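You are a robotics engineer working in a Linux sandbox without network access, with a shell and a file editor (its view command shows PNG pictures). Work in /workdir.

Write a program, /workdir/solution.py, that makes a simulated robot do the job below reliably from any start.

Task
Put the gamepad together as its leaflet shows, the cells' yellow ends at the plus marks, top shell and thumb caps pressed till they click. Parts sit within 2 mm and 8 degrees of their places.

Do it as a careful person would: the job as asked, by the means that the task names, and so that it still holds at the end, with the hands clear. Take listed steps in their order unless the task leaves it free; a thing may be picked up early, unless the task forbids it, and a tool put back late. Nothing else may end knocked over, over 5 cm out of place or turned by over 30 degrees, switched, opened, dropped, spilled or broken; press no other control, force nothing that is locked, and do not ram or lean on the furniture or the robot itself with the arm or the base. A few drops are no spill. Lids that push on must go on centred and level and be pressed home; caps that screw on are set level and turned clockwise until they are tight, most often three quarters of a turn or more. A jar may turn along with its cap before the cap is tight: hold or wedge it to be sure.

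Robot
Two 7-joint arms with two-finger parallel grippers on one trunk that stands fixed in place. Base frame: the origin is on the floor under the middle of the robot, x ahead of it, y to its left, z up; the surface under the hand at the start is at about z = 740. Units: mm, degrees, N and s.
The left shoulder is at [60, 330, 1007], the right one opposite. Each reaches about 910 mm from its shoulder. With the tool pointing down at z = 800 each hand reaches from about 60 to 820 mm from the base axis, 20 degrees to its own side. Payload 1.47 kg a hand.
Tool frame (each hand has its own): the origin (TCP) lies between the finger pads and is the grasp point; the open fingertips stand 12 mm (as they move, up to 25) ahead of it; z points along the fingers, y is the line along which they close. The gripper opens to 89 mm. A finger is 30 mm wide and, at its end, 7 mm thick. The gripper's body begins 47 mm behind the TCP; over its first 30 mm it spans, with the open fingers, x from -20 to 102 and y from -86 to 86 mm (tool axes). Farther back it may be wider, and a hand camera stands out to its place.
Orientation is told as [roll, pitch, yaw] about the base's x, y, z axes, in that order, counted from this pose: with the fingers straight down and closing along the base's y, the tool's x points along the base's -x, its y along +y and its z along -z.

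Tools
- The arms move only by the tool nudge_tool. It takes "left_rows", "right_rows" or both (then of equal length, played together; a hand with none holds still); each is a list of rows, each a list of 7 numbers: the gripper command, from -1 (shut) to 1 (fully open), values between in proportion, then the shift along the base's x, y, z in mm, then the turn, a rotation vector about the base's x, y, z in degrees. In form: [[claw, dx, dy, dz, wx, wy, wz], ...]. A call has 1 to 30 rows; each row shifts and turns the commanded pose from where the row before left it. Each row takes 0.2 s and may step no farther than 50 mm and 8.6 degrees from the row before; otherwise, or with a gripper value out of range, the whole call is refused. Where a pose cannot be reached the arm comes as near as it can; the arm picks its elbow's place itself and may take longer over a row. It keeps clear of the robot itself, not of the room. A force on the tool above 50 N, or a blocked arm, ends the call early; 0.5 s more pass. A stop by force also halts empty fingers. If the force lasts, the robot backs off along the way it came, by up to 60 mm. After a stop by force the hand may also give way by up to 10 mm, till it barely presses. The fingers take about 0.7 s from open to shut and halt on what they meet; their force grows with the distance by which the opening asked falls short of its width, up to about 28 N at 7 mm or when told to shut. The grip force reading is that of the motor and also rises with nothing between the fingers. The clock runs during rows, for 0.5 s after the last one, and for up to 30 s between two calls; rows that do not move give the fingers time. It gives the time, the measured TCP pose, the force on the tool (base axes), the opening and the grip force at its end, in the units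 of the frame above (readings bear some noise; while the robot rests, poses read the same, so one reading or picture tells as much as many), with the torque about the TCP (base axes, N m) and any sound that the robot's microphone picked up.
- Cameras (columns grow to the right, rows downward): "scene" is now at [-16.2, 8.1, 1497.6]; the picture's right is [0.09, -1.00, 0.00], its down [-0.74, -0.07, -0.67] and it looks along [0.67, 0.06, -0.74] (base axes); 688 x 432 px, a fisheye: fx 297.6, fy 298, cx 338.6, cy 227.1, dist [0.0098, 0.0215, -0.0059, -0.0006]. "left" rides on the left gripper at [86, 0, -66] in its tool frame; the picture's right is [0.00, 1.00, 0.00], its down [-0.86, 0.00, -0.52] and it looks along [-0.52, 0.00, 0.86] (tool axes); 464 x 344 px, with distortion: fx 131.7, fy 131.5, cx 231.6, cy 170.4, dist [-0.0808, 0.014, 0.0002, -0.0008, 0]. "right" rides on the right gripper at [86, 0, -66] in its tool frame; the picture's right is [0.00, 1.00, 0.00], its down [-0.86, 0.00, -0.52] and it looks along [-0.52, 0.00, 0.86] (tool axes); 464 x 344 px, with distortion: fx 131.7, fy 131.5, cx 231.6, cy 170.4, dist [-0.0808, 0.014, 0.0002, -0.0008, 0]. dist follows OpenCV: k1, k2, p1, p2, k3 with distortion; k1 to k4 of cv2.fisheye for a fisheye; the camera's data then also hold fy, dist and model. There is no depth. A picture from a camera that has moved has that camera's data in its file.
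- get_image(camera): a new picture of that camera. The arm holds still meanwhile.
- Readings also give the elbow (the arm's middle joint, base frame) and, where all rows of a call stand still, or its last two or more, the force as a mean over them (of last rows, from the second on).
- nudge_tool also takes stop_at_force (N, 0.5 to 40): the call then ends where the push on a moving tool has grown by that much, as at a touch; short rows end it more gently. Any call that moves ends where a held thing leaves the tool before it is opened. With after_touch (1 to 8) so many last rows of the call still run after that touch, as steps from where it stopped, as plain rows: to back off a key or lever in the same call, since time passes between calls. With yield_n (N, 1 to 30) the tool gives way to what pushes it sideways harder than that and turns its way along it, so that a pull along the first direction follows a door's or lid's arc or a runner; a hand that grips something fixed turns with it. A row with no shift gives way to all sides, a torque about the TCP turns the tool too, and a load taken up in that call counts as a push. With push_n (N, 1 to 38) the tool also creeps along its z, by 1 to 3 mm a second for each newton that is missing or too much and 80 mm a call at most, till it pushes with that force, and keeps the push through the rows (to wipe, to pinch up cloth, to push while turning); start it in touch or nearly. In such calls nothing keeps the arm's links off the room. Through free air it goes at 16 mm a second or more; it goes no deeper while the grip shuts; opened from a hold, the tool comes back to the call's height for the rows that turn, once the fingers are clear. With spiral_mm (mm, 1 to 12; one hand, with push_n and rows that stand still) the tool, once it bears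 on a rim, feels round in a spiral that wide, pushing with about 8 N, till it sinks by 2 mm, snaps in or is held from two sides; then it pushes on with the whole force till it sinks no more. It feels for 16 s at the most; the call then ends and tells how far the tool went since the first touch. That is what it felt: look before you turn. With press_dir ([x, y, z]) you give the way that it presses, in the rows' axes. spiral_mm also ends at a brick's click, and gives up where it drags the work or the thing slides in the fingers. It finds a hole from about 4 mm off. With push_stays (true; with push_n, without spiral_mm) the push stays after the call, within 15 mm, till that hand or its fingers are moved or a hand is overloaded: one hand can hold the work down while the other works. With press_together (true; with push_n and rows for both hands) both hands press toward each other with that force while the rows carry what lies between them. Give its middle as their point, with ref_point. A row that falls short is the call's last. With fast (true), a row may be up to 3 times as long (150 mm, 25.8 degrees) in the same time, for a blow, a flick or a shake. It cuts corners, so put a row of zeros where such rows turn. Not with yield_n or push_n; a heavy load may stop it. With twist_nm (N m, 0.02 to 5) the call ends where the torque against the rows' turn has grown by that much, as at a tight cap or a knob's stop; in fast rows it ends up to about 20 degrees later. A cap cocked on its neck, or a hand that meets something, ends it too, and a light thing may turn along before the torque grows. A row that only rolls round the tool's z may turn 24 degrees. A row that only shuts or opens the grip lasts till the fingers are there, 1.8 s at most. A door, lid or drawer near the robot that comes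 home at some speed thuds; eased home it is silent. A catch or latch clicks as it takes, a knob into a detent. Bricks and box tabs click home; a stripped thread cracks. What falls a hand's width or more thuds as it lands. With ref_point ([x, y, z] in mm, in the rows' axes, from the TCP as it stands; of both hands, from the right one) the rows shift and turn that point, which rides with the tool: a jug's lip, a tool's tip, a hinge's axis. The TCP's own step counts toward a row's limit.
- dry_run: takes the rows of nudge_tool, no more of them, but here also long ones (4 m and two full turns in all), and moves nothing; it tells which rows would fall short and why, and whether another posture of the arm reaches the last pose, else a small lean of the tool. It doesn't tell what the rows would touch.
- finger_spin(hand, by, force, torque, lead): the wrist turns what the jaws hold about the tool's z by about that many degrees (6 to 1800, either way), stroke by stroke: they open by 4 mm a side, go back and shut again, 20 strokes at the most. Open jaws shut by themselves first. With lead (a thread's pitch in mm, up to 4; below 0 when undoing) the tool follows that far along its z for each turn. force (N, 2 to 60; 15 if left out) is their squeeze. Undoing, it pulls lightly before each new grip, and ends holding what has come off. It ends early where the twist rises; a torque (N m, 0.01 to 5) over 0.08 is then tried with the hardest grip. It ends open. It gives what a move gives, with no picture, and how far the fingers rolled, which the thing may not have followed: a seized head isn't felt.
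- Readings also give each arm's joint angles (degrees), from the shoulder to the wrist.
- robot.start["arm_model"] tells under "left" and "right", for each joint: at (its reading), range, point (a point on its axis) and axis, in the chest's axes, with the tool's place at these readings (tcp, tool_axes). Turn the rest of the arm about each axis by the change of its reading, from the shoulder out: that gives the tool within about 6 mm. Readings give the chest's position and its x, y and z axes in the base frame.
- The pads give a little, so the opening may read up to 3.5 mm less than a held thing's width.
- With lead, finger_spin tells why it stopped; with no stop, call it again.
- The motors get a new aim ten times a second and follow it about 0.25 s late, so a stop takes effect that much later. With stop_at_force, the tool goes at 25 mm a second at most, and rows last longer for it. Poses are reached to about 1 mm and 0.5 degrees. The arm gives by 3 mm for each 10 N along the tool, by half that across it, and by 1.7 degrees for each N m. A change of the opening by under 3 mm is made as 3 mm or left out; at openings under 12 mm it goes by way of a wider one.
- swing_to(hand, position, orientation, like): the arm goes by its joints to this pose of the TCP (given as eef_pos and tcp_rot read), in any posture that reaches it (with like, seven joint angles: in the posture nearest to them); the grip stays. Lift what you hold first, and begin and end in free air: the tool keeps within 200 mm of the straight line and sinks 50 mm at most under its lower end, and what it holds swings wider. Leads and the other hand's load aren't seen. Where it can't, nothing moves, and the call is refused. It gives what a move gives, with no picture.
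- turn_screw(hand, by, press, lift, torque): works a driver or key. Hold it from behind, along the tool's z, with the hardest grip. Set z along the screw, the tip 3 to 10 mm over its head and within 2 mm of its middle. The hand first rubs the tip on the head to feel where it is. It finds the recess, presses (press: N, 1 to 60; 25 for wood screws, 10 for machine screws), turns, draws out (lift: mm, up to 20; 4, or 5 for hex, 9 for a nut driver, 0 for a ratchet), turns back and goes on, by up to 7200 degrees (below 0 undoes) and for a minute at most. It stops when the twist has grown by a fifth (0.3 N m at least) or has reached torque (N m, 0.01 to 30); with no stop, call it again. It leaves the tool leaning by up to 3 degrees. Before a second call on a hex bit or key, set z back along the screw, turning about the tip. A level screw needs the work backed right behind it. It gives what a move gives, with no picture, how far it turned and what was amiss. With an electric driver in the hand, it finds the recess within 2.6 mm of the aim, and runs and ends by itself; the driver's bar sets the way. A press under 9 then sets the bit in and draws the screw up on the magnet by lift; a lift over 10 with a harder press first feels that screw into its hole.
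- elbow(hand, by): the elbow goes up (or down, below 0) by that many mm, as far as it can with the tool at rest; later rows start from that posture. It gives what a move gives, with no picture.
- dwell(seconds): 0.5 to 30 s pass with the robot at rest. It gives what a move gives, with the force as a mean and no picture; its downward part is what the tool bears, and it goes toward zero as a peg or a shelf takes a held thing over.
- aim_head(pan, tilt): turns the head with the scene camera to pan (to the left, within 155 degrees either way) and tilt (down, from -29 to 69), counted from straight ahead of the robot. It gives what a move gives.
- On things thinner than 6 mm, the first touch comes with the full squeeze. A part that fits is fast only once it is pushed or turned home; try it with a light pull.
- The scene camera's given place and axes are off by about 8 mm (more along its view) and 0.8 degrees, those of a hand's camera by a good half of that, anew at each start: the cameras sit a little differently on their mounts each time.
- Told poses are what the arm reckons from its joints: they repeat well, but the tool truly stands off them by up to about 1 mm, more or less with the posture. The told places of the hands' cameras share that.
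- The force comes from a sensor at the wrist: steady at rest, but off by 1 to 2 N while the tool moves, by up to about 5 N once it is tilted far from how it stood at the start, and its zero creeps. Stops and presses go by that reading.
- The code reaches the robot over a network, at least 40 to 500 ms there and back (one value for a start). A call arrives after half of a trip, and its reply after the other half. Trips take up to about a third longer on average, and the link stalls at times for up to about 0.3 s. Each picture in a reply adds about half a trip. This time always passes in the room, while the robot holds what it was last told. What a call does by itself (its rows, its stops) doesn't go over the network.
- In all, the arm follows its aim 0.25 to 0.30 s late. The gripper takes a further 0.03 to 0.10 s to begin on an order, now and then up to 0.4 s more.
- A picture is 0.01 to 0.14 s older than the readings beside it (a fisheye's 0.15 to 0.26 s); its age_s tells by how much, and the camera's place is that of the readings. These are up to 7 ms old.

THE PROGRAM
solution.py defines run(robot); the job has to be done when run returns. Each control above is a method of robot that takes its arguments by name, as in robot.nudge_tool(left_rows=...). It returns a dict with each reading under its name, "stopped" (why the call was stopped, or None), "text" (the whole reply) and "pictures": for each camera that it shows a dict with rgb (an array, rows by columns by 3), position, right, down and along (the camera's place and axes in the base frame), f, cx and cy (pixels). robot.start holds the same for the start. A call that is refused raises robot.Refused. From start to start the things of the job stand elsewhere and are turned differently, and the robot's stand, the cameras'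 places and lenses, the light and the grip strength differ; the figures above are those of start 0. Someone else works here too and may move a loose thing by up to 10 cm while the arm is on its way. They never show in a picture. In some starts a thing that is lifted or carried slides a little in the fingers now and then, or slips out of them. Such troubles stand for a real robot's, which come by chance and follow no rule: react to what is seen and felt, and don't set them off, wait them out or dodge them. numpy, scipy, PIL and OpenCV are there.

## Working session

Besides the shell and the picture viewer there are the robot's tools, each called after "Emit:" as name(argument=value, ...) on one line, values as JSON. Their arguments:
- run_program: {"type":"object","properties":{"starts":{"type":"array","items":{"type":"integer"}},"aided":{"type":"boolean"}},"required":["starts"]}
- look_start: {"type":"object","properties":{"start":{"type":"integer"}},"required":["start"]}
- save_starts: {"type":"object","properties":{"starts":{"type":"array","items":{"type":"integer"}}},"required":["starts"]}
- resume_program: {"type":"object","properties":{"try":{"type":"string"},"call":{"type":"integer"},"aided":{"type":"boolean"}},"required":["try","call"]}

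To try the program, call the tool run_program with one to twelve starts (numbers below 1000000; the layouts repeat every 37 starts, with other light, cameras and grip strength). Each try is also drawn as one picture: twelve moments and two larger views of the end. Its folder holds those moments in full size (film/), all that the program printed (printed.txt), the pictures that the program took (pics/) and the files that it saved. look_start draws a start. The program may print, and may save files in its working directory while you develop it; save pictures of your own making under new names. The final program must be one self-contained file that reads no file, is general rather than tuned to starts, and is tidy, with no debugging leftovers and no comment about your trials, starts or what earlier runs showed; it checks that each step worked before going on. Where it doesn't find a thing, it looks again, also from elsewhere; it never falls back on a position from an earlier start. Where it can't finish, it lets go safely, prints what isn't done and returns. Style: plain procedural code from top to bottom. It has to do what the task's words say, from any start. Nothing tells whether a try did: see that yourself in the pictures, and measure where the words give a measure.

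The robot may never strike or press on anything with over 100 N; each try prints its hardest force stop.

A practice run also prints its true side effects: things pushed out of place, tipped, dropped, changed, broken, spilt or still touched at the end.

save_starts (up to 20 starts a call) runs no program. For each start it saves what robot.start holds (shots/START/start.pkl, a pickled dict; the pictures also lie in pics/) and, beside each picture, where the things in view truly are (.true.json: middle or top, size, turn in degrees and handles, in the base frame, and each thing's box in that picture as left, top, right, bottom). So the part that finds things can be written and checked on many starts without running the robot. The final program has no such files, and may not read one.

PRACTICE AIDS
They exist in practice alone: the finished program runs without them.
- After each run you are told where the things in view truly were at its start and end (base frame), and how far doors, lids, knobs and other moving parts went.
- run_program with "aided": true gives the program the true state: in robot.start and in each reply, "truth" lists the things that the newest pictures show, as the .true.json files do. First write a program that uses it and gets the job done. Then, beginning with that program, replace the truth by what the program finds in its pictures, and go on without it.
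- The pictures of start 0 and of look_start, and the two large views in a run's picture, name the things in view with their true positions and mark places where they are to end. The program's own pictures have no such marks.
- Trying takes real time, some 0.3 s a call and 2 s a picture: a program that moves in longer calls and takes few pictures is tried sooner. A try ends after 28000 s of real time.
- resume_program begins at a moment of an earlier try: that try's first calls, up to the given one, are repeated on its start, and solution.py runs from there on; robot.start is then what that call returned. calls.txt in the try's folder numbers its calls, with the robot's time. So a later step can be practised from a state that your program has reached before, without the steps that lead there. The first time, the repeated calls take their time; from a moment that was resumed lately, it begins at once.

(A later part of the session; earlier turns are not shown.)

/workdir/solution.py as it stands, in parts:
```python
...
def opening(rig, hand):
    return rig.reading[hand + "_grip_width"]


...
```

```bash
cd /workdir && sed -n 726,866p solution.py; sed -n 1143,1384p solution.py; sed -n 1516,1591p solution.py
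```

```text
ASIDE = {hand: frame((430, 340 * side, 910), 90 * side) for hand, side in SIDE.items()}
FULL_STRETCH = 646.0


def order(rig, control, **arguments):
    reply = getattr(rig.robot, control)(**arguments)
    if "left_eef_pos" in reply:
        rig.reading = reply
    for line in reply["text"].splitlines():
        if line.startswith("heard"):
            rig.clicked = (rig.clicked or "snap" in line or "click" in line) and "pop" not in line
    return reply


def hand_pose(rig, hand):
    pose = frame(np.subtract(rig.reading[hand + "_eef_pos"], (0, 0, rig.zero[hand])))
    pose[:3, :3] = Rotation.from_euler("xyz", rig.reading[hand + "_tcp_rot"], degrees=True).as_matrix()
    return pose


def opening(rig, hand):
    return rig.reading[hand + "_grip_width"]


def tip_drop(width):
    """How far the fingertips stand ahead of the TCP at this opening."""
    return float(np.interp(width, (0, 10, 18, 24, 35, 55, 70, 88.5), (24.4, 25.1, 25.3, 25, 24.5, 22.1, 18.7, 12.4)))


def tip_corners(width):
    return np.array([(x, side * (width / 2 + y), -tip_drop(width))
                     for x in (-14, 14) for y in (0, 7) for side in (-1, 1)])


def from_shoulder(hand, point):
    return np.asarray(point[:3], float) - (60, 330 * SIDE[hand], 1007)


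def bearing(hand, point):
    offset = from_shoulder(hand, point)
    return np.degrees(np.arctan2(offset[1], offset[0]))


def stretch(hand, pose):
    """How far the arm has to stretch, from the shoulder to the wrist, for this pose."""
    wrist = from_shoulder(hand, pose[:3, 3] + 246.7 * pose[:3, 2])
    along = wrist @ pose[:3, 2]
    return np.hypot(along, norm(wrist - along * pose[:3, 2]) - 76)


def lean_and_yaw(pose):
    axis = np.cross((0, 0, 1), pose[:3, 2])
    lean = axis / max(norm(axis), 1e-9) * tilt_of(pose)
    return lean, yaw_of(frame(turn=-lean) @ pose)


def twist(hand, pose):
    """The wrist's turn from its middle. It can't pass 180 degrees, where the camera faces the shoulder."""
    return wrap(lean_and_yaw(pose)[1] - bearing(hand, pose[:3, 3]) - 180)


def reachable(hand, pose):
    return stretch(hand, pose) <= FULL_STRETCH and abs(twist(hand, pose)) <= 155


def within_reach(hand, pose):
    """The pose, leant back about the TCP as far as the arm needs."""
    outward = np.radians(bearing(hand, pose[:3, 3]))
    for lean in range(0, 26):
        leant = frame(turn=lean * np.array([np.sin(outward), -np.cos(outward), 0])) @ pose
        leant[:3, 3] = pose[:3, 3]
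        if stretch(hand, leant) <= FULL_STRETCH + 0.5:
            break
    return leant


def shifted(pose, x=0.0, y=0.0, z=0.0):
    return frame((x, y, z)) @ pose


def send(rig, hand, rows, **options):
    """Play rows of shifts and turns. Gives the robot's reason if it stopped early."""
    rows = [[rig.claw[hand], *map(float, row)] for row in rows]
    for first in range(0, len(rows), 30):
        reply = order(rig, "nudge_tool", **{hand + "_rows": rows[first:first + 30]}, **options)
        if reply["stopped"]:
            rig.knocks += "passed its limit" in reply["stopped"]
            if rig.knocks > 2:
                rig.knocks = 0
                raise RuntimeError("the hands keep running into something")
            return reply["stopped"]
    return None


def move(rig, hand, *goals, step=45.0, **options):
    """Go through these poses in straight lines. Gives the robot's reason if it stopped early."""
    rows, last = [], rig.aim[hand]
    for goal in goals:
        ends = [np.r_[pose[:3, 3], lean_and_yaw(pose)[0], bearing(hand, pose[:3, 3]) + 180 + twist(hand, pose)]
                for pose in (last, goal)]
        change = ends[1] - ends[0]
        count = int(max(norm(change[:3]) / step, norm(change[3:]) / 8)) + 1
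        for share in np.arange(1, count + 1) / count:
            now = ends[0] + share * change
            pose = frame(now[:3], now[6], now[3:6])
            rows.append([*(pose[:3, 3] - last[:3, 3]), *turn_of(pose @ inv(last))])
            last = pose
    stopped = send(rig, hand, rows + [[0] * 6] * (not options), **options)
    # The joints come to rest in small steps round their aim, so one reading only partly corrects it.
    miss = inv(last) @ hand_pose(rig, hand)
    share = 1.0 if stopped or norm(miss[:3, 3]) > 2.5 else 0.25
    rig.aim[hand] = last @ frame(share * miss[:3, 3], turn=share * turn_of(miss))
    return stopped


def rise(rig, hand, height):
    """The hand's aim, raised to at least this height."""
    return within_reach(hand, shifted(rig.aim[hand], z=max(height - rig.aim[hand][2, 3], 0)))


def arrived(rig, hand, pose):
    return norm(hand_pose(rig, hand)[:3, 3] - pose[:3, 3]) < 10


def push(rig, hand, force, shifts):
    """Press along the fingers while the hand makes these level shifts."""
    send(rig, hand, [[*shift, 0, 0, 0, 0] for shift in shifts], push_n=force)
    rig.aim[hand] = shifted(rig.aim[hand], *np.sum(shifts, 0), hand_pose(rig, hand)[2, 3] - rig.aim[hand][2, 3])


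def set_claw(rig, hand, width):
    rig.claw[hand] = float(np.clip(width / 44.5 - 1, -1, 1))


def grip(rig, hand, width):
    set_claw(rig, hand, width)
    send(rig, hand, [[0] * 6])
    return opening(rig, hand)


def swing_aside(rig, hand):


# ---------------------------------------------------------------- taking and placing a part

def hold_pose(part, jaws, slide=0.0, roll=0.0, pitch=0.0):
    """The hand's pose in the part's frame. A leaning hand has one fingertip higher than the other."""
    tips = tip_corners(part["width"])
    hold = (frame(np.add(part["hold"], (slide, 0, 0)), jaws)
            @ frame((-part["back"], 0, 0), turn=(roll, pitch + part["pitch"], 0))
            @ frame((0, 0, tip_drop(part["width"]))))
    lower, higher = np.sort(carry(hold, tips)[:, 2].reshape(-1, 2).min(0))
    return shifted(hold, z=part["hold"][2] - higher + min(higher - lower, part["give"]))


def plan_grasp(hand, part, seat):
    """The least leaning hold that the arm reaches, where the part lies and at its seat."""
    lying = level(part["pose"])
    turns = sorted(part["jaws"], key=lambda jaws: sum(twist(hand, pose @ hold_pose(part, jaws)) ** 2
                                                      for pose in (lying, seat)))
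    leans = sorted(((slide, roll, pitch) for slide in part["slides"] for roll in range(-14, 15)
                    for pitch in range(-24, 25, 4)), key=lambda lean: np.abs(lean) @ (0.1, 1, 0.3))
    for lean, jaws in product(leans, turns[:2]):
        hold = hold_pose(part, jaws, *lean)
        short = max(TABLE - 0.5 - tips_height(lying @ hold, part), 0)
        if (short <= part["give"] * (lean[1] == 0) and reachable(hand, lying @ hold)
                and reachable(hand, shifted(seat @ hold, z=20))):
            return shifted(hold, z=short)
    return None


def holding(rig, hand, part):
    return abs(opening(rig, hand) - part["width"]) < 4 + part["width"] / 20


def tips_height(pose, part):
    return carry(pose, tip_corners(part["width"]))[:, 2].min()


def hover(rig, hand, part, grasp):
    """Open the fingers for the part and bring them just over it."""
    take_turn(rig, hand)
    set_claw(rig, hand, part["width"] * 1.1 + 9)
    travel(rig, hand, shifted(grasp, z=part["pose"][2, 3] + part["height"] + 10 - tips_height(grasp, part)))


def lift(rig, hand, part, hold):
    """Come down round the part, grip it and raise it. Tells whether it is held."""
    grasp, top = level(part["pose"]) @ hold, part["pose"][2, 3] + part["height"]
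    move(rig, hand, shifted(grasp, z=top + 4 - tips_height(grasp, part)), step=6, stop_at_force=5)
    if move(rig, hand, grasp, step=4, stop_at_force=5) and tips_height(hand_pose(rig, hand), part) > top - 3:
        return False
    grip(rig, hand, 0)
    if not holding(rig, hand, part):
        return False
    part["pose"], part["hand"] = inv(hand_pose(rig, hand)) @ part["pose"], hand
    part["pose"][1, 3] = inv(hold)[1, 3]
    part["pivot"] = inv(part["pose"]) @ frame((0, 0, 3 - tip_drop(part["width"])))
    move(rig, hand, shifted(grasp, z=12), step=6)
    return True


def pick(rig, part, view, seat, seen_twice):
    """Look whether the part is still there as the hand comes down, and lift it. Tells whether it is held."""
    hand, others = view["hand"], scenery(rig, part)
    turned = wrap(yaw_of(part["pose"]) - yaw_of(seat), part["period"]) if part["period"] else 0
    part["pose"] = frame(part["pose"][:3, 3], yaw_of(seat) + turned)
    hold = plan_grasp(hand, part, seat)
    if hold is None:
        return False
    hover(rig, hand, part, level(part["pose"]) @ hold)
    views, before = [view, look(rig, hand)], part["pose"]
    clear = judge(views, part, (3, 3, 0, 0, 0, 8), others) > 1
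    there = clear if part["large"] else likeness(views[-1], part, others) > 0.52
    if not there:
        part["pose"] = before
    if part["kind"] == "motor":
        part["pose"] = frame(part["pose"][:3, 3], weight_yaw(view, part) or yaw_of(part["pose"]))
    return (there or seen_twice) and lift(rig, hand, part, hold)


def carry_over(rig, hand, part, pose, height):
    """Bring the held part to this height over this pose. Tells whether it is still held."""
    if holding(rig, hand, part):
        hanging = -min(carry(part["pose"], part["mesh"]["points"])[:, 2].min(), -26)
        travel(rig, hand, shifted(pose @ inv(part["pose"]), z=height), hanging + 3, 22)
    return holding(rig, hand, part)


def release(rig, hand, part):
    """Open the fingers a little and draw them out upward."""
    if part["hand"]:
        part["pose"], part["hand"] = hand_pose(rig, hand) @ part["pose"], None
        part["pivot"] = frame((0, 0, part["height"] / 2))
    grip(rig, hand, opening(rig, hand) + 5)
    move(rig, hand, shifted(rig.aim[hand], z=28), step=10)


def put_down(rig, hand, part, pose):
    """Set the held part down by touch. Tells whether it was held all the way."""
    brought = carry_over(rig, hand, part, pose, 10)
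    if brought:
        move(rig, hand, shifted(rig.aim[hand], z=-20), step=1.2, stop_at_force=3)
    release(rig, hand, part)
    return brought


def next_offset(missed, play, doubt):
    """The likeliest place of the seat, given the offsets at which the part didn't go in."""
    spots = np.mgrid[-6:6:49j, -6:6:49j].reshape(2, -1).T * play
    chance = np.exp(-(spots ** 2).sum(1) / (5 * doubt * play ** 2))
    for miss in missed:
        chance *= 1 - 0.9 * np.exp(-((spots - miss) ** 2).sum(1) / play ** 2)
    return spots[chance.argmax()]


def measure_hold(rig, views, part):
    """See how the part sits in the fingers: mostly as it was gripped, but it may have slid a long way."""
    gripped, others, spin = part["pose"], scenery(rig, part), 6 if part["kind"] == "motor" else 0.7
    clear = judge(views, part, (1.5, 0.6, 3, 4, 5, spin), others) > 0.7
    shift = norm((part["pose"] - gripped)[:3] @ (0, 0, part["height"] / 2, 1))
    swing = np.radians(tilt_of(inv(gripped) @ part["pose"])) * part["radius"]
    if not clear or shift < 2.8 and swing < 6.5:
        part["pose"], sag = gripped, (0.1, 0, 0, 0) if part["large"] else (0.3, 0.7, 1, 1.5)
        fit(views, [(part, (0.4, *sag, spin * bool(part["period"])))], others)


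def insert(rig, hand, part, host, place):
    """Lower the part into its seat. Where it bears on a rim instead, lift it and try a little aside."""
    missed = []
    for doubt in (1, 3):
        if not carry_over(rig, hand, part, host["pose"] @ place, part["entry"] + 8):
            return False
        views = [look(rig, hand)]
        follow(rig, views, rig.built.get("top shell", host), [part], part["kind"] == "top shell")
        measure_hold(rig, views, part)
        target = host["pose"] @ place @ inv(part["pose"])
        target = shifted(target, *part["beyond"] * level(target)[:2, 0])
        tips = tips_height(inv(host["pose"]) @ target, part)
        above, lowest = part["entry"], max(part["lowest"] - tips, -1.5) if part["lowest"] else -1.5
        for _ in range(round(7 / part["play"])):
            aside = shifted(target, *next_offset([miss - target[:2, 3] for miss in missed], part["play"], doubt))
            start = max(above, lowest) + 2.5
            move(rig, hand, rise(rig, hand, target[2, 3] + start), shifted(aside, z=start), step=4)
            move(rig, hand, shifted(aside, z=lowest), step=0.7 + above / 25, stop_at_force=3)
            above = hand_pose(rig, hand)[2, 3] - target[2, 3]
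            if not holding(rig, hand, part):
                return False
            if above < max(part["proud"], lowest + 1):
                return True
            missed.append(hand_pose(rig, hand)[:2, 3])
    return False


def upright_hand(rig, point):
    """The working hand, unless only the other one reaches this point with its fingers straight down."""
    hand = rig.working if stretch(rig.working, frame(point)) < FULL_STRETCH - 5 else nearer_hand(point)
    take_turn(rig, hand)
    return hand


def turn_in_seat(rig, part, by):
    """Grip a round part in its seat and turn it."""
    middle = carry(part["pose"], part["hold"]) + (0, 0, 3.3 + tip_drop(part["width"]))
    hand = upright_hand(rig, middle)
    grasp = frame(middle, 90 * SIDE[hand])
    set_claw(rig, hand, part["width"] + 6)
    travel(rig, hand, shifted(grasp, z=16))
    if not move(rig, hand, grasp, step=3, stop_at_force=5):
        grip(rig, hand, 0)
        move(rig, hand, rig.aim[hand] @ frame(yaw=by))
    release(rig, hand, part)


def yaw_in_seat(rig, part, seat):
    """Look at the part from above, and from aside if need be. Gives how far it is turned, or None if it isn't there."""
    hand, yaw = rig.working, lean_and_yaw(rig.aim[rig.working])[1]
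    for back in (10, -25, 45):
        part["pose"] = seat.copy()
        travel(rig, hand, viewpoint(rig, hand, seat[:3, 3], yaw, 125 + part["radius"] / 3, back))
        view = look(rig, hand)
        seen = judge([view], part, (2, 2, 0, 0, 0, 5), scenery(rig, part)) > (1 if part["large"] else 0.5)
        if seen and distance(part, seat[:3, 3]) < 4.5:
            found = weight_yaw(view, part) if part["kind"] == "motor" else yaw_of(part["pose"])
            if found is not None:
                return wrap(found - yaw_of(seat))
    return None


def inspect(rig, part, seat):
    """Tells whether the part lies at its seat. A motor that has turned in its round seat is trued up."""
    for tolerance in (3, 3, 3, 6):
        error = yaw_in_seat(rig, part, seat)
        if error is None or part["kind"] != "motor":
            return error is not None and abs(error) < 8
        if abs(error) < tolerance:
            return True
        turn_in_seat(rig, part, -error)
    return False


def press_home(rig, part, seat):
    """Feel with the shut fingertips whether the part is down, and press it down if it isn't.

    The arm yields outward under load, so each push leans inward. Strokes to the sides free a caught edge.
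    """
    point = carry(seat, (*part["hold"][:2], part["height"] + tip_drop(0)))
    hand = upright_hand(rig, point)
    spot, force = frame(point, 90 * SIDE[hand]), part["snap"] or 5
    set_claw(rig, hand, 0)
    travel(rig, hand, shifted(spot, z=8))
    if not move(rig, hand, shifted(spot, z=-4), step=0.9, stop_at_force=3):
        return False
    outward = np.radians(bearing(hand, spot[:3, 3]))
    for turn in (None, 180, 90, 270, 0):
        if rig.clicked if part["snap"] else hand_pose(rig, hand)[2, 3] - spot[2, 3] < 1.4:
            return True
        lean = -0.13 * force * np.array([np.cos(outward), np.sin(outward)])
        stroke = np.zeros(2) if turn is None else (1.2 + force / 10) * np.array(
            [np.cos(outward + np.radians(turn)), np.sin(outward + np.radians(turn))])
        push(rig, hand, force, [lean / 5] * 5 + [stroke / 4] * 4 + [-stroke / 4] * 2)
        force = min(1.2 * force, 1.45 * (part["snap"] or 5))
        move(rig, hand, shifted(spot, z=hand_pose(rig, hand)[2, 3] - spot[2, 3] + 3), step=2)
        move(rig, hand, shifted(spot, z=-4), step=0.9, stop_at_force=3)
    return rig.clicked and bool(part["snap"])


def measure_seat(rig, hand, kind, host):
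    """Look first at a seat that the held part will hide: the lower shell's rim, or a stick in its hole."""
    middle = carry(host["pose"], (0, 0, host["height"]))
    if kind == "top shell":
        follow(rig, [look_down(rig, hand, middle, 125, 15)], host)
    if kind == "thumb cap":
        views = [look_down(rig, hand, middle, 100, back) for back in (0, 25)]
        follow(rig, views, rig.built["top shell"])
        fit(views, [(host, (0.7, 0.7, 0, 0, 0, 0))], scenery(rig, host), scales=(1,))


# ---------------------------------------------------------------- parts that have gone astray

MAP = 180


def put_in(rig, kind, host, place):
    """Fetch a part of this kind and seat it, anew if need be. Gives the part, or None."""
    near, astray, failed, tried, rig.clicked = None, False, False, [], False
    home = frame(rig.spare, yaw_of(host["pose"] @ place))
    for _ in range(ATTEMPTS):
        part, view = locate(rig, kind, near, astray)
        if part is None and astray:
            break
        if part is None:
            astray = True
            continue
        unmoved = near is not None and distance(part, near) < 4
        hand, near = view["hand"], part["pose"][:3, 3]
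        if astray and (failed and unmoved or not lies_ready(part)):
            near, failed = lay_out(rig, part, view, home, tried), False
            continue
        measure_seat(rig, hand, kind, host)
        if not pick(rig, part, view, host["pose"] @ place, unmoved):
            release(rig, hand, part)
            astray, failed = astray or failed, True
        elif not insert(rig, hand, part, host, place) and holding(rig, hand, part):
            near = home[:3, 3] if put_down(rig, hand, part, home) else (*part["pose"][:2, 3], TABLE)
            astray, failed = True, False
        else:
            release(rig, hand, part)
            near, seat = (*part["pose"][:2, 3], TABLE), host["pose"] @ place
            if rig.clicked or inspect(rig, part, seat):
                if press_home(rig, part, seat):
                    move(rig, rig.working, shifted(rig.aim[rig.working], z=15), step=8)
                    return dict(part, pose=seat)
                near = lay_out(rig, part, look_down(rig, hand, seat[:3, 3], 150, 12), home, tried)
            astray, failed = True, False
    return None


def let_go(rig):
    """Set down whatever the working hand holds, right where it is."""
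    hand = rig.working
    if rig.claw[hand] == -1 and opening(rig, hand) > 3:
        rig.aim[hand] = hand_pose(rig, hand)
        move(rig, hand, shifted(rig.aim[hand], z=TABLE - rig.aim[hand][2, 3]), step=2, stop_at_force=3)
        grip(rig, hand, opening(rig, hand) + 5)


def new_rig(robot):
    """All that the program knows: the last reading, each hand's aim, claw and camera, and what is built."""
    rig = SimpleNamespace(robot=robot, reading=robot.start, aim={}, claw=dict.fromkeys(SIDE, 1.0), camera={},
                          zero=dict.fromkeys(SIDE, 0.0), working="right", survey=[], spare=None, built={},
                          clicked=False, knocks=0)
    for hand in SIDE:
        picture = robot.start["pictures"][hand]
        rig.aim[hand] = hand_pose(rig, hand)
        rig.camera[hand] = new_camera(picture, inv(rig.aim[hand]) @ camera_pose(picture))
    return rig


def assemble(rig):
    views = set_up(rig)
    for name, kind, host, place in STEPS if views else ():
        yaw = plus_end(views, rig.built[host], place) if kind == "cell" else 0
        part = put_in(rig, kind, rig.built[host], frame(place, yaw))
        if part is None:
            break
        rig.built[name] = part


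def run(robot):
    rig = new_rig(robot)
    try:
        assemble(rig)
    except (RuntimeError, robot.Refused) as trouble:
        print(f"Stopped: {trouble}")
        let_go(rig)
    park(rig, rig.working)
    missing = [name for name, *_ in STEPS if name not in rig.built]
    print("Not put in: " + ", ".join(missing) if missing else "The gamepad is together.")
```

```bash
cd /workdir && sed -n 284,352p solution.py; sed -n 950,995p solution.py; cat dev/hooks.py | head -70
```

```text
def spec(faces, rest=TRAY, period=360, width=0.0, hold=(0, 0, 0), jaws=(0, 180), pitch=0.0, back=0.0,
         slides=(0,), give=2.0, spares=(), falls=(), lowest=0.0, entry=4.0, beyond=0.4, play=0.8, proud=2.4,
         snap=0.0, least=0.42, glossy=False):
    """What a kind of part looks like and how it is handled.

    rest: the height at which it lies. period: the turn after which it looks the same (0: round).
    width, hold, jaws: the opening on it, the fingertips' middle and the hand's yaws, in its own frame.
    pitch, back: the hand leans forward so far and stands so far back, to keep clear of what is beside it.
    slides, give: how far the grip may lie along it, and higher up on it, where the reach or the room is short.
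    spares: other points by which it can be fetched. falls: how it may lie after a fall, as (spin, tilt).
    lowest: how low the fingertips may go beside its seat. entry: how deep it goes into its seat.
    beyond: how far past its seat it is aimed, as its shadow makes the seat look nearer to the camera.
    play: its room there. proud: how high it may stand before it is pressed. snap: the force that it clicks at.
    least: the lowest score at which it is recognised. glossy: glare takes its colours, so only edges count.
    """
    shape = mesh(faces)
    height, radius = shape["points"][:, 2].max(), np.hypot(*shape["points"][:, :2].T).max()
    return dict(faces=faces, mesh=shape, height=height, radius=radius, large=radius > 40, quarters=0,
                pivot=frame((0, 0, height / 2)), rest=rest, period=period, width=width, hold=hold, jaws=jaws,
                pitch=pitch, back=back, slides=slides, give=give, spares=spares, falls=falls, lowest=lowest,
                entry=entry, beyond=beyond, play=play, proud=proud, snap=snap, least=least, glossy=glossy)


ANY_SIDE = [(spin, 93) for spin in (0, 90, 180, 270)]
KINDS = {
    "fixture": spec(fixture_faces(), PLATE),
    "lower shell": spec(lower_shell_faces(), PLATE, least=0.32),
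    "speaker": spec(speaker_faces(), period=0, width=18, hold=(0, 2, 1.2), jaws=(90, 270),
                    falls=[(0, 90), (0, 180)], lowest=9.4),
    "motor": spec(motor_faces(), width=20, hold=(0, 0, 6.5), falls=[*ANY_SIDE, (90, 141)], lowest=12.6, entry=6,
                  beyond=0, least=0.38),
    "cell": spec(cell_faces(), width=10.4, hold=(0, 0, 1.7), pitch=15, back=7, entry=8),
    "board": spec(board_faces(), 752, width=49.5, hold=(0, 0, -3.5), slides=(0, -10, 10, -19, 19), give=3,
                  spares=[(-35, 0), (35, 0)], lowest=12.6, entry=5.6, proud=4.4, least=0.46, glossy=True),
    "stick module": spec(stick_faces(), width=18, hold=(0, 0.6, 5.5), falls=ANY_SIDE, beyond=1, least=0.36),
    "direction pad": spec(direction_pad_faces(), period=90, width=22.5, hold=(0, 0, 7), falls=[(0, 96), (0, 180)],
                          beyond=1.2),
    "menu strip": spec(menu_strip_faces(), period=180, width=6, hold=(0, 0, 7), falls=[(90, 96)], beyond=1,
                       least=0.36),
    "button pad": spec(button_pad_faces(), width=20, hold=(0, 0, 8), jaws=(45, 135, 225, 315),
                       falls=[*ANY_SIDE, (0, 180)], beyond=0.8, least=0.36),
    "top shell": spec(top_shell_faces(), TABLE, width=59, hold=(0, 15, 7), slides=(0, -10, 10), give=10,
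                      spares=[(-58, -28), (58, -28)], entry=26, proud=3.8, snap=22),
    "thumb cap": spec(thumb_cap_faces(), period=0, width=18, hold=(0, 0, 7), falls=[(0, 90), (0, 180)],
                      entry=7.5, play=0.45, proud=4, snap=18),
}
FINGER = mesh(finger_faces())

# The leaflet's steps: name, kind, what it goes on, and where on that.
STEPS = (
    ("speaker", "speaker", "lower shell", (0, 1.7, FLOOR)),
    ("left motor", "motor", "lower shell", (-57.5, -26.45, FLOOR)),
    ("right motor", "motor", "lower shell", (57.5, -26.45, FLOOR)),
    ("left cell", "cell", "lower shell", (-27.4, 24.6, FLOOR)),
    ("right cell", "cell", "lower shell", (26.6, 24.6, FLOOR)),
    ("board", "board", "lower shell", (0, 15.6, POSTS)),
    ("left stick", "stick module", "board", (-19, -11.6, BOARD_TOP)),
    ("right stick", "stick module", "board", (19, -11.6, BOARD_TOP)),
    ("direction pad", "direction pad", "board", (-49, 7.8, BOARD_TOP)),
    ("menu strip", "menu strip", "board", (0, 15.4, BOARD_TOP)),
    ("button pad", "button pad", "board", (49, 7.9, BOARD_TOP)),
    ("top shell", "top shell", "lower shell", (0, 0, RIM)),
    ("left cap", "thumb cap", "left stick", (-1.2, 0.1, 16.8)),
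    ("right cap", "thumb cap", "right stick", (-0.5, 0.1, 16.8)),
)


        thing["pose"] = change @ thing["pose"]


def calibrate(rig, hand):
    """Find where the camera truly sits, from views of the lower shell and a touch on its fixture.

    Gives the views, or None if they don't agree.
    """
    lower, fixture = rig.built["lower shell"], rig.built["fixture"]
    views = []
    take_turn(rig, hand)
    set_claw(rig, hand, 89)
    for yaw, back in ((-90, 15), (180, 70), (180, 5), (90, 75), (90, 15)):
        travel(rig, hand, viewpoint(rig, hand, lower["pose"][:3, 3], yaw * SIDE[hand], 135, back))
        views.append(look(rig, hand))
    loose = (20, 20, 0, 0.3, 0.3, 10)
    mount = rig.camera[hand]["mount"]
    if np.mean(fit(views, [(lower, loose), (fixture, loose)], scales=(4, 2), mount=(6, 6, 8, 1, 1, 1))) < 0.5:
        rig.camera[hand]["mount"] = mount
        return None
    spot = frame(carry(fixture["pose"], (0, -42, tip_drop(0))), 90 * SIDE[hand])
    set_claw(rig, hand, 0)
    travel(rig, hand, shifted(spot, z=6))
    if move(rig, hand, shifted(spot, z=-10), step=1.2, stop_at_force=3):
        push(rig, hand, 3, np.zeros((6, 2)))
        error = hand_pose(rig, hand)[2, 3] - spot[2, 3]
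        rig.zero[hand] += error
        rig.aim[hand] = hand_pose(rig, hand)
        for view in views:
            view["tool"] = shifted(view["tool"], z=-error)
    move(rig, hand, shifted(spot, z=45))
    loose = (2, 2, 0, 0.3, 0.3, 2)
    fit(views, [(lower, loose), (fixture, loose)], mount=(3, 3, 3, 1, 1, 1))
    for thing in (lower, fixture):
        thing["pose"] = level(thing["pose"])
    return views


# ---------------------------------------------------------------- finding the parts

SURVEY = [(640, side * y, TABLE) for side in (-1, 1) for y in (220, 90, -40)]
BENCH = [(x, side * y) for side in (1, -1) for x in (500, 700) for y in (310, 180, 50)]
MID_BENCH = (620, 0)
SURE = 1.3




# ================= dev hooks
import pickle, time as _time
np.set_printoptions(precision=2, suppress=True, linewidth=200)
_N=[0];_T0=_time.time();_LOG=open('log.txt','w');_QUIET=[0]
def note(*a): print(*a,file=_LOG,flush=True)
def P(pose): return f"[{pose[0,3]:.1f} {pose[1,3]:.1f} {pose[2,3]:.1f} | {lean_and_yaw(pose)[0][0]:.1f} {lean_and_yaw(pose)[0][1]:.1f} {lean_and_yaw(pose)[1]:.1f}]"
def _pv(v): return dict(hand=v['hand'],pic=v['n'],tool=v['tool'],mount=v['camera']['mount'].copy(),width=v['width'])
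_fit=fit
def fit(views,loose,scenery=(),scales=(2,1),mount=None):
    k=dict(scales=scales,mount=mount)
    if _QUIET[0]: return _fit(views,loose,scenery,**k)
    b0=[b['pose'].copy() for b,_ in loose]
    pk=lambda b:dict(kind=b.get('kind'),way=b.get('way'),pose=b['pose'].copy(),hand=b['hand'],pivot=b['pivot'].copy())
    rec=dict(views=[_pv(v) for v in views],loose=[(pk(b),s) for b,s in loose],scenery=[pk(b) for b in scenery],k=k)
    a=_fit(views,loose,scenery,**k);_N[0]+=1
    pickle.dump(rec,open(f'fit{_N[0]:03d}.pkl','wb'))
    note(f"   fit{_N[0]:03d} {np.round(a,2)}",*[f"{b.get('kind')}{' held' if b['hand'] else ''} {P(b['pose'])} d{np.r_[(inv(p@b['pivot'])@b['pose']@b['pivot'])[:3,3],turn_of(inv(p@b['pivot'])@b['pose']@b['pivot'])].round(1).tolist()}" for (b,_),p in zip(loose,b0)])
    return a
_judge=judge
def judge(views,thing,*a,**k):
    r=_judge(views,thing,*a,**k)
    if not _QUIET[0]: note(f'      JUDGE {r:.2f}')
    return r
_search=search
def search(rig,views,model,level):
    _QUIET[0]=1;t=best_first(_search(rig,views,model,level));_QUIET[0]=0
    if _RIVAL[0] or (model['quarters'] and not t): return t
    note('   SEARCH',model['kind']+' q%d'%model['quarters']*bool(model['quarters']),[v['n'] for v in views],*([P(t[0]['pose']),len(t),round(t[0]['score']/t[0]['least'],2)] if t else ['none']));return t
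_RIVAL=[0];_mistaken=mistaken
def mistaken(rig,view,part):
    _RIVAL[0]=1;r=_mistaken(rig,view,part);_RIVAL[0]=0
    note('   RIVALS',r,[(t['kind'],*t['pose'][:2,3].round().tolist()) for t in view['others']]);return r
_tumbled=tumbled
def tumbled(name): return [dict(w,way=i) for i,w in enumerate(_tumbled(name))]
_confirm=confirm
def confirm(rig,view,guesses):
    n0=_N[0]+1;r=_confirm(rig,view,guesses);g=best_first(guesses)
    note('   CONFIRM',f'f{n0+[id(x) for x in guesses].index(id(g[0]))}','ok' if r else 'no',f"q{g[0]['quarters']}",*carry(g[0]['pose'],(0,0,g[0]['height']/2)).round().astype(int),f"{lean_and_yaw(g[0]['pose'])[1]:.0f}/{tilt_of(g[0]['pose']):.0f}",*[f"{trust(x):.1f}"+'q%d'%x['quarters']*(x['quarters']!=g[0]['quarters']) for x in g[:3]]);return r
_look=look
def look(rig,hand):
    v=_look(rig,hand);v['n']=_CALLS[0];v['width']=opening(rig,hand);v['truth']=_LAST.get('truth')
    pickle.dump(dict(pic=_LAST['pic'],truth=v['truth'],view=_pv(v)),open(f'pic{_CALLS[0]:03d}.pkl','wb'))
    if _KIND[1]:
        for t in v['truth'] or []:
            s=f"{np.round(t['centre']).astype(int).tolist()} yaw {t['yaw']} tilt {t['tilt']} z {t['foot_top_z']}"
            if t['name']==_NAMES[_KIND[0]] and s not in _SEEN: _SEEN.add(s);note('   TRUE',v['n'],s)
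    return v
_KIND=[None,0];_SEEN=set()
_NAMES={'speaker':'speaker','motor':'rumble motor','cell':'battery cell','board':'gamepad board','stick module':'plug-in stick module','direction pad':'direction pad','menu strip':'menu key strip','button pad':'button pad','top shell':'top shell','thumb cap':'red thumb cap'}
_locate=locate
def locate(rig,kind,near=None,astray=False):
    _KIND[:]=kind,astray
    r=_locate(rig,kind,near,astray);_KIND[1]=0;return r
_order=order;_LAST={};_CALLS=[0]
def order(rig,control,**k):
    r=_order(rig,control,**k);_CALLS[0]+=1
    if control=='get_image':
        _LAST['pic']=r['pictures'][k['camera']];_LAST['truth']=r.get('truth');return r
    h='left' if 'left_rows' in k or k.get('hand')=='left' else 'right'
    opt={a:b for a,b in k.items() if 'rows' not in a};heard=[l for l in r.get('text','').split('\n') if l.startswith('heard')]
    rows=k.get(h+'_rows',[])
    if (opt and control=='nudge_tool') or r.get('stopped') or heard or (len(rows)==1 and not any(rows[0][1:])):
        note(f"  c{_CALLS[0]} {P(hand_pose(rig,h))} F{r[h+'_wrist_force']} w{opening(rig,h)}",opt or '',*heard,(r.get('stopped') or '').replace('the force on the tool changed by as much as was asked; the commanded pose now lies on the row\'s line, as far along as the tool got','touch')[:200])
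    return r
def dump(rig):
    pickle.dump(dict(claw=rig.claw,aim=rig.aim,zero=rig.zero,working=rig.working,spare=rig.spare,survey=[_pv(v) for v in rig.survey],mount={h:c['mount'] for h,c in rig.camera.items()},built={n:(b['kind'],b['pose']) for n,b in rig.built.items()}),open(f'state{_CALLS[0]:03d}.pkl','wb'))
_put_in=put_in
def put_in(rig,kind,host,place):
```

```bash
cd /workdir && cat > dev/light.py <<'EOF'


# ================= light dev log
import sys as _sys
_C=[0];_order=order
def _where():
    f,n=_sys._getframe(2),[]
    while f and len(n)<6: n.append(f"{f.f_code.co_name}:{f.f_lineno}");f=f.f_back
    return '<'.join(n)
def order(rig,control,**k):
    r=_order(rig,control,**k);_C[0]+=1
    h='left' if 'left_rows' in k else 'right'
    s=r.get('stopped') or ''
    heard=[l for l in r['text'].splitlines() if l.startswith('heard')]
    if (s and 'as much as was asked' not in s) or any('thud' in l or 'pop' in l for l in heard):
        print(_C[0],h,r.get(h+'_eef_pos'),r.get(h+'_tcp_rot'),r.get(h+'_wrist_force'),r.get(h+'_wrist_torque'),r.get(h+'_grip_width'),s[:260],heard,_where())
    return r
def _watch(name,good):
    f=globals()[name]
    def g(rig,*a,**k):
        r=f(rig,*a,**k)
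        if not good(r):
            p=next(x for x in a if isinstance(x,dict) and 'kind' in x)
            print(_C[0],name,p['kind'],'open',opening(rig,rig.working))
        return r
    globals()[name]=g
for _n in ('pick','insert','inspect','press_home','carry_over'): _watch(_n,bool)
for _n in ('lay_out','turn_in_seat'): _watch(_n,lambda r:False)
EOF
cat /tmp/solution_042.py dev/light.py > solution.py && python3 -c "import solution" && echo ok
```

```text
ok
```

Emit:
run_program(starts=[218,217,201,221,183], aided=true)

```text
start 218: the program ran to its end; ended at 797 s after 395 calls; force stops 0; side effects: none; picture: runs/044_start218/film.png
truly, at the start (base frame, mm): rumble motor middle [633.0, 221.0, 754.0], turned -78.0 degrees; battery cell middle [571.0, 181.0, 749.0], turned -78.0 degrees; rumble motor middle [643.0, 170.0, 754.0], turned -78.0 degrees; battery cell middle [532.0, 173.0, 749.0], turned -78.0 degrees; speaker middle [605.0, 188.0, 749.0], turned -78.0 degrees; gamepad board middle [753.0, 168.0, 755.0], turned -60.0 degrees; plug-in stick module middle [720.0, -194.0, 756.0], turned -92.0 degrees; plug-in stick module middle [719.0, -248.0, 756.0], turned -92.0 degrees; direction pad middle [598.0, -190.0, 754.0], turned -92.0 degrees; button pad middle [597.0, -244.0, 755.0], turned -92.0 degrees; menu key strip middle [658.0, -219.0, 754.0], turned -92.0 degrees; top shell middle [739.0, -43.0, 751.0], turned 173.0 degrees; red thumb cap middle [784.0, -197.0, 751.0], turned -92.0 degrees; red thumb cap middle [783.0, -249.0, 751.0], turned -92.0 degrees; inner parts tray middle [583.0, 183.0, 744.0], turned -78.0 degrees; lower shell middle [580.0, -20.0, 758.0], turned -90.0 degrees
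truly, at the end (base frame, mm): rumble motor middle [554.0, 39.0, 761.0], turned -87.0 degrees; rumble motor middle [554.0, -76.0, 761.0], turned -88.0 degrees; gamepad board middle [596.0, -19.0, 766.0], turned -90.0 degrees; top shell middle [581.0, -19.0, 771.0], turned -90.0 degrees; green plug middle [541.0, -325.0, 746.0], turned -180.0 degrees; yellow plug middle [584.0, -325.0, 746.0], turned -180.0 degrees; red plug middle [627.0, -325.0, 746.0], turned -180.0 degrees; inner parts tray middle [583.0, 183.0, 744.0], turned -78.0 degrees; blue plug middle [670.0, -325.0, 746.0], turned -180.0 degrees; keys tray middle [691.0, -220.0, 744.0], turned -92.0 degrees; lower shell middle [581.0, -19.0, 758.0], turned -90.0 degrees; stick jig middle [788.0, -432.0, 785.0], turned -90.0 degrees; board rest middle [752.0, 168.0, 746.0], turned -60.0 degrees
79 pick motor open 10.0
87 pick motor open 30.4
101 lay_out motor open 24.8
The gamepad is together.

start 217: the program ran to its end; ended at 681 s after 373 calls; force stops 0; side effects: none; picture: runs/044_start217/film.png
truly, at the start (base frame, mm): rumble motor middle [608.0, 121.0, 754.0], turned -97.0 degrees; battery cell middle [538.0, 103.0, 749.0], turned -97.0 degrees; rumble motor middle [603.0, 69.0, 754.0], turned -97.0 degrees; battery cell middle [498.0, 107.0, 749.0], turned -97.0 degrees; speaker middle [572.0, 99.0, 749.0], turned -97.0 degrees; gamepad board middle [703.0, 170.0, 755.0], turned -101.0 degrees; plug-in stick module middle [625.0, -232.0, 756.0], turned -83.0 degrees; plug-in stick module middle [632.0, -285.0, 756.0], turned -83.0 degrees; direction pad middle [504.0, -247.0, 754.0], turned -83.0 degrees; button pad middle [511.0, -301.0, 755.0], turned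 -83.0 degrees; menu key strip middle [567.0, -266.0, 754.0], turned -83.0 degrees; top shell middle [706.0, -82.0, 751.0], turned -90.0 degrees; red thumb cap middle [689.0, -225.0, 751.0], turned -83.0 degrees; red thumb cap middle [695.0, -276.0, 751.0], turned -83.0 degrees; keys tray middle [601.0, -262.0, 744.0], turned -83.0 degrees; red plug middle [577.0, -375.0, 746.0], turned -180.0 degrees
truly, at the end (base frame, mm): rumble motor middle [504.0, -127.0, 761.0], turned -91.0 degrees; rumble motor middle [505.0, -12.0, 761.0], turned -92.0 degrees; gamepad board middle [547.0, -70.0, 766.0], turned -90.0 degrees; top shell middle [531.0, -70.0, 771.0], turned -90.0 degrees; green plug middle [491.0, -375.0, 746.0], turned -180.0 degrees; yellow plug middle [534.0, -375.0, 746.0], turned -180.0 degrees; red plug middle [577.0, -375.0, 746.0], turned -180.0 degrees; keys tray middle [601.0, -262.0, 744.0], turned -83.0 degrees; blue plug middle [620.0, -375.0, 746.0], turned -180.0 degrees; inner parts tray middle [550.0, 101.0, 744.0], turned -97.0 degrees; lower shell middle [531.0, -70.0, 758.0], turned -90.0 degrees; board rest middle [703.0, 170.0, 746.0], turned -101.0 degrees; stick jig middle [738.0, -482.0, 785.0], turned -90.0 degrees
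206 pick stick module open 2.9
The gamepad is together.

start 201: the program ran to its end; ended at 781 s after 397 calls; force stops 0; side effects: none; picture: runs/044_start201/film.png
truly, at the start (base frame, mm): rumble motor middle [673.0, 150.0, 754.0], turned -104.0 degrees; battery cell middle [601.0, 141.0, 749.0], turned -104.0 degrees; rumble motor middle [661.0, 99.0, 754.0], turned -104.0 degrees; battery cell middle [562.0, 150.0, 749.0], turned -104.0 degrees; gamepad board middle [776.0, 141.0, 755.0], turned -74.0 degrees; plug-in stick module middle [682.0, -218.0, 756.0], turned -91.0 degrees; plug-in stick module middle [682.0, -272.0, 756.0], turned -91.0 degrees; direction pad middle [560.0, -216.0, 754.0], turned -91.0 degrees; button pad middle [560.0, -270.0, 755.0], turned -91.0 degrees; menu key strip middle [620.0, -244.0, 754.0], turned -91.0 degrees; top shell middle [726.0, -63.0, 751.0], turned 157.0 degrees; red thumb cap middle [746.0, -220.0, 751.0], turned -91.0 degrees; red thumb cap middle [746.0, -272.0, 751.0], turned -91.0 degrees; inner parts tray middle [613.0, 138.0, 744.0], turned -104.0 degrees; green plug middle [541.0, -375.0, 746.0], turned -180.0 degrees; yellow plug middle [584.0, -375.0, 746.0], turned -180.0 degrees
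truly, at the end (base frame, mm): rumble motor middle [555.0, -12.0, 761.0], turned -92.0 degrees; rumble motor middle [554.0, -127.0, 761.0], turned -88.0 degrees; gamepad board middle [597.0, -70.0, 766.0], turned -90.0 degrees; plug-in stick module middle [586.0, -88.0, 776.0], turned -90.0 degrees; direction pad middle [605.0, -20.0, 775.0], turned -90.0 degrees; button pad middle [605.0, -118.0, 775.0], turned -90.0 degrees; menu key strip middle [613.0, -69.0, 774.0], turned -90.0 degrees; top shell middle [581.0, -69.0, 771.0], turned -90.0 degrees; red thumb cap middle [586.0, -87.0, 788.0], turned -91.0 degrees; red thumb cap middle [586.0, -49.0, 788.0], turned -91.0 degrees; green plug middle [541.0, -375.0, 746.0], turned -180.0 degrees; yellow plug middle [584.0, -375.0, 746.0], turned -180.0 degrees; red plug middle [627.0, -375.0, 746.0], turned -180.0 degrees; blue plug middle [670.0, -375.0, 746.0], turned -180.0 degrees; keys tray middle [654.0, -244.0, 744.0], turned -91.0 degrees; inner parts tray middle [613.0, 138.0, 744.0], turned -104.0 degrees
304 press_home top shell open 0.0
314 lay_out top shell open 64.4
The gamepad is together.

start 221: the program ran to its end; ended at 726 s after 376 calls; force stops 0; side effects: none; picture: runs/044_start221/film.png
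truly, at the start (base frame, mm): rumble motor middle [637.0, 226.0, 754.0], turned -111.0 degrees; battery cell middle [564.0, 226.0, 749.0], turned -111.0 degrees; rumble motor middle [619.0, 177.0, 754.0], turned -111.0 degrees; battery cell middle [527.0, 240.0, 749.0], turned -111.0 degrees; speaker middle [596.0, 214.0, 749.0], turned -111.0 degrees; gamepad board middle [727.0, 244.0, 755.0], turned -83.0 degrees; plug-in stick module middle [683.0, -141.0, 756.0], turned -94.0 degrees; plug-in stick module middle [680.0, -194.0, 756.0], turned -94.0 degrees; direction pad middle [561.0, -132.0, 754.0], turned -94.0 degrees; button pad middle [558.0, -186.0, 755.0], turned -94.0 degrees; menu key strip middle [619.0, -163.0, 754.0], turned -94.0 degrees; top shell middle [721.0, 13.0, 751.0], turned -61.0 degrees; red thumb cap middle [743.0, -198.0, 751.0], turned -94.0 degrees; green plug middle [541.0, -275.0, 746.0], turned -180.0 degrees; inner parts tray middle [576.0, 222.0, 744.0], turned -111.0 degrees; yellow plug middle [584.0, -275.0, 746.0], turned -180.0 degrees
truly, at the end (base frame, mm): gamepad board middle [597.0, 30.0, 766.0], turned -90.0 degrees; plug-in stick module middle [586.0, 50.0, 776.0], turned -90.0 degrees; plug-in stick module middle [586.0, 12.0, 776.0], turned -90.0 degrees; direction pad middle [605.0, 79.0, 775.0], turned -90.0 degrees; button pad middle [605.0, -19.0, 775.0], turned -90.0 degrees; menu key strip middle [613.0, 31.0, 774.0], turned -90.0 degrees; top shell middle [581.0, 30.0, 771.0], turned -90.0 degrees; red thumb cap middle [586.0, 13.0, 788.0], turned -94.0 degrees; red thumb cap middle [586.0, 51.0, 788.0], turned -96.0 degrees; green plug middle [541.0, -275.0, 746.0], turned -180.0 degrees; yellow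 plug middle [584.0, -275.0, 746.0], turned -180.0 degrees; inner parts tray middle [576.0, 222.0, 744.0], turned -111.0 degrees; red plug middle [627.0, -275.0, 746.0], turned -180.0 degrees; blue plug middle [670.0, -275.0, 746.0], turned -180.0 degrees; keys tray middle [653.0, -166.0, 744.0], turned -94.0 degrees; board rest middle [727.0, 244.0, 746.0], turned -83.0 degrees
The gamepad is together.

start 183: the program ran to its end; ended at 655 s after 354 calls; force stops 0; side effects: none; picture: runs/044_start183/film.png
truly, at the start (base frame, mm): rumble motor middle [640.0, 136.0, 754.0], turned -106.0 degrees; battery cell middle [567.0, 129.0, 749.0], turned -106.0 degrees; rumble motor middle [626.0, 85.0, 754.0], turned -106.0 degrees; battery cell middle [529.0, 140.0, 749.0], turned -106.0 degrees; speaker middle [600.0, 120.0, 749.0], turned -106.0 degrees; gamepad board middle [745.0, 130.0, 755.0], turned -111.0 degrees; plug-in stick module middle [657.0, -223.0, 756.0], turned -91.0 degrees; plug-in stick module middle [655.0, -277.0, 756.0], turned -91.0 degrees; direction pad middle [535.0, -220.0, 754.0], turned -91.0 degrees; button pad middle [533.0, -274.0, 755.0], turned -91.0 degrees; menu key strip middle [594.0, -248.0, 754.0], turned -91.0 degrees; top shell middle [716.0, -66.0, 751.0], turned -99.0 degrees; red thumb cap middle [721.0, -226.0, 751.0], turned -91.0 degrees; red thumb cap middle [719.0, -278.0, 751.0], turned -91.0 degrees; inner parts tray middle [579.0, 126.0, 744.0], turned -106.0 degrees; lower shell middle [580.0, -70.0, 758.0], turned -90.0 degrees
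truly, at the end (base frame, mm): rumble motor middle [554.0, -12.0, 761.0], turned -90.0 degrees; rumble motor middle [555.0, -127.0, 761.0], turned -89.0 degrees; gamepad board middle [596.0, -71.0, 766.0], turned -90.0 degrees; top shell middle [581.0, -70.0, 771.0], turned -90.0 degrees; green plug middle [541.0, -375.0, 746.0], turned -180.0 degrees; yellow plug middle [584.0, -375.0, 746.0], turned -180.0 degrees; red plug middle [627.0, -375.0, 746.0], turned -180.0 degrees; keys tray middle [628.0, -249.0, 744.0], turned -91.0 degrees; blue plug middle [670.0, -375.0, 746.0], turned -180.0 degrees; inner parts tray middle [579.0, 126.0, 744.0], turned -106.0 degrees; lower shell middle [581.0, -70.0, 758.0], turned -90.0 degrees; stick jig middle [788.0, -482.0, 785.0], turned -90.0 degrees; board rest middle [744.0, 130.0, 746.0], turned -111.0 degrees
The gamepad is together.
```

```bash
cd /workdir && cat > solution.py <<'EOF'
def run(robot):
    print(robot.start.get("stopped"))
    print(robot.start["text"][:900])
EOF
```

```text
(no output)
```

Emit:
resume_program(try="043_start218", call=159, aided=true)

```text
start 218: the program ran to its end; ended at 315 s after 0 calls; force stops 1, the hardest at 50 N; side effects: gp board is still touched; picture: runs/045_start218/film.png
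truly, at the start (base frame, mm): rumble motor middle [633.0, 221.0, 754.0], turned -78.0 degrees; battery cell middle [571.0, 181.0, 749.0], turned -78.0 degrees; rumble motor middle [643.0, 170.0, 754.0], turned -78.0 degrees; battery cell middle [532.0, 173.0, 749.0], turned -78.0 degrees; speaker middle [605.0, 188.0, 749.0], turned -78.0 degrees; gamepad board middle [753.0, 168.0, 755.0], turned -60.0 degrees; plug-in stick module middle [720.0, -194.0, 756.0], turned -92.0 degrees; plug-in stick module middle [719.0, -248.0, 756.0], turned -92.0 degrees; direction pad middle [598.0, -190.0, 754.0], turned -92.0 degrees; button pad middle [597.0, -244.0, 755.0], turned -92.0 degrees; menu key strip middle [658.0, -219.0, 754.0], turned -92.0 degrees; top shell middle [739.0, -43.0, 751.0], turned 173.0 degrees; red thumb cap middle [784.0, -197.0, 751.0], turned -92.0 degrees; red thumb cap middle [783.0, -249.0, 751.0], turned -92.0 degrees; inner parts tray middle [583.0, 183.0, 744.0], turned -78.0 degrees; lower shell middle [580.0, -20.0, 758.0], turned -90.0 degrees
truly, at the end (base frame, mm): rumble motor middle [554.0, 37.0, 761.0], turned -92.0 degrees; battery cell middle [605.0, 7.0, 756.0], turned -90.0 degrees; rumble motor middle [555.0, -78.0, 761.0], turned -91.0 degrees; battery cell middle [605.0, -47.0, 756.0], turned -90.0 degrees; speaker middle [582.0, -20.0, 756.0], turned -80.0 degrees; gamepad board middle [753.0, 168.0, 755.0], turned -60.0 degrees; plug-in stick module middle [720.0, -194.0, 756.0], turned -92.0 degrees; plug-in stick module middle [719.0, -248.0, 756.0], turned -92.0 degrees; direction pad middle [598.0, -190.0, 754.0], turned -92.0 degrees; button pad middle [597.0, -244.0, 755.0], turned -92.0 degrees; menu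 key strip middle [658.0, -219.0, 754.0], turned -92.0 degrees; top shell middle [739.0, -43.0, 751.0], turned 173.0 degrees; red thumb cap middle [784.0, -197.0, 751.0], turned -92.0 degrees; red thumb cap middle [783.0, -249.0, 751.0], turned -92.0 degrees; board rest middle [752.0, 168.0, 746.0], turned -60.0 degrees; inner parts tray middle [583.0, 183.0, 744.0], turned -78.0 degrees
None
time_s: 315.3
left_eef_pos: [752.2, 167.5, 773.0]
left_tcp_rot: [0.0, 0.1, 120.0]
left_wrist_force: [0.3, -0.9, -0.2]
left_mean force: [0.19, -1.13, -0.08]
left_wrist_torque: [0.13, 0.03, 0.0]
left_grip_width: 49.1
left_grasp_force: 27.6
left_joint angles: [9.6, 66.0, 8.3, 46.8, -8.1, 67.5, -43.9]
left_elbow: [343.1, 275.0, 1079.1]
right_eef_pos: [429.6, -339.8, 909.4]
right_tcp_rot: [0.1, -0.1, -90.0]
right_wrist_force: [0.1, 0.3, -0.4]
right_mean force: [-0.08, 0.36, -0.47]
right_wrist_torque: [-0.05, 0.02, 0.03]
right_grip_width: 0.0
right_grasp_force: 20.2
right_joint angles: [9.5, -15.3, -10.7, 142.6, -3.7, 52.4, -88.5]
right_elbow: [34.0, -344.1, 1303.0]
left joints allow a turn about the tool's z of: [140.0, -230.0]
chest position: [-0.1, 0.0, 1007.1]
chest axes: [[1.0, 0.0, 0.0], [0.0, 1.0, 0.0], [0.0, 0.0, 1.0]]
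head pan, tilt: [0.0, 46.1]
stops so far: 1, the hardest at 50 N
```

Emit:
resume_program(try="043_start218", call=278, aided=true)

```text
start 218: the program ran to its end; ended at 546 s after 0 calls; force stops 0; side effects: gp top is still touched; picture: runs/046_start218/film.png
truly, at the start (base frame, mm): rumble motor middle [633.0, 221.0, 754.0], turned -78.0 degrees; battery cell middle [571.0, 181.0, 749.0], turned -78.0 degrees; rumble motor middle [643.0, 170.0, 754.0], turned -78.0 degrees; battery cell middle [532.0, 173.0, 749.0], turned -78.0 degrees; speaker middle [605.0, 188.0, 749.0], turned -78.0 degrees; gamepad board middle [753.0, 168.0, 755.0], turned -60.0 degrees; plug-in stick module middle [720.0, -194.0, 756.0], turned -92.0 degrees; plug-in stick module middle [719.0, -248.0, 756.0], turned -92.0 degrees; direction pad middle [598.0, -190.0, 754.0], turned -92.0 degrees; button pad middle [597.0, -244.0, 755.0], turned -92.0 degrees; menu key strip middle [658.0, -219.0, 754.0], turned -92.0 degrees; top shell middle [739.0, -43.0, 751.0], turned 173.0 degrees; red thumb cap middle [784.0, -197.0, 751.0], turned -92.0 degrees; red thumb cap middle [783.0, -249.0, 751.0], turned -92.0 degrees; inner parts tray middle [583.0, 183.0, 744.0], turned -78.0 degrees; lower shell middle [580.0, -20.0, 758.0], turned -90.0 degrees
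truly, at the end (base frame, mm): battery cell middle [605.0, 7.0, 756.0], turned -90.0 degrees; battery cell middle [605.0, -47.0, 756.0], turned -90.0 degrees; gamepad board middle [596.0, -21.0, 766.0], turned -90.0 degrees; direction pad middle [604.0, 29.0, 775.0], turned -90.0 degrees; button pad middle [605.0, -69.0, 775.0], turned -90.0 degrees; menu key strip middle [612.0, -20.0, 774.0], turned -90.0 degrees; top shell middle [739.0, -42.0, 751.0], turned 173.0 degrees; red thumb cap middle [784.0, -197.0, 751.0], turned -92.0 degrees; lower shell middle [581.0, -20.0, 758.0], turned -90.0 degrees; keys tray middle [692.0, -220.0, 744.0], turned -92.0 degrees; leaflet middle [934.0, -20.0, 873.0], turned -90.0 degrees; board rest middle [752.0, 168.0, 746.0], turned -60.0 degrees; blue plug middle [670.0, -325.0, 746.0], turned -180.0 degrees; inner parts tray middle [583.0, 183.0, 744.0], turned -78.0 degrees; red plug middle [627.0, -325.0, 746.0], turned -180.0 degrees; yellow plug middle [584.0, -325.0, 746.0], turned -180.0 degrees
None
time_s: 545.6
left_eef_pos: [429.2, 340.3, 911.4]
left_tcp_rot: [0.1, 0.0, 90.0]
left_wrist_force: [0.1, -0.4, -0.3]
left_mean force: [0.16, -0.48, -0.27]
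left_wrist_torque: [0.05, 0.03, 0.0]
left_grip_width: 0.0
left_grasp_force: 14.3
left_joint angles: [-7.2, -15.2, 5.4, 142.4, 1.8, 52.9, -93.1]
left_elbow: [34.1, 322.0, 1303.1]
right_eef_pos: [727.2, -56.3, 769.5]
right_tcp_rot: [-0.1, 0.0, 172.8]
right_wrist_force: [-0.3, 0.0, 0.9]
right_mean force: [0.4, 0.0, 0.99]
right_wrist_torque: [-0.02, -0.12, 0.01]
right_grip_width: 56.4
right_grasp_force: 26.7
right_joint angles: [26.8, 73.0, -14.4, 34.9, 14.4, 73.1, 25.4]
right_elbow: [329.0, -208.1, 1044.0]
right joints allow a turn about the tool's z of: [150.0, -210.0]
chest position: [-0.1, 0.0, 1007.1]
chest axes: [[1.0, 0.0, 0.0001], [0.0, 1.0, 0.0], [-0.0001, 0.0, 1.0]]
head pan, tilt: [0.0, 46.1]
stops so far: 1, the hardest at 50 N
```

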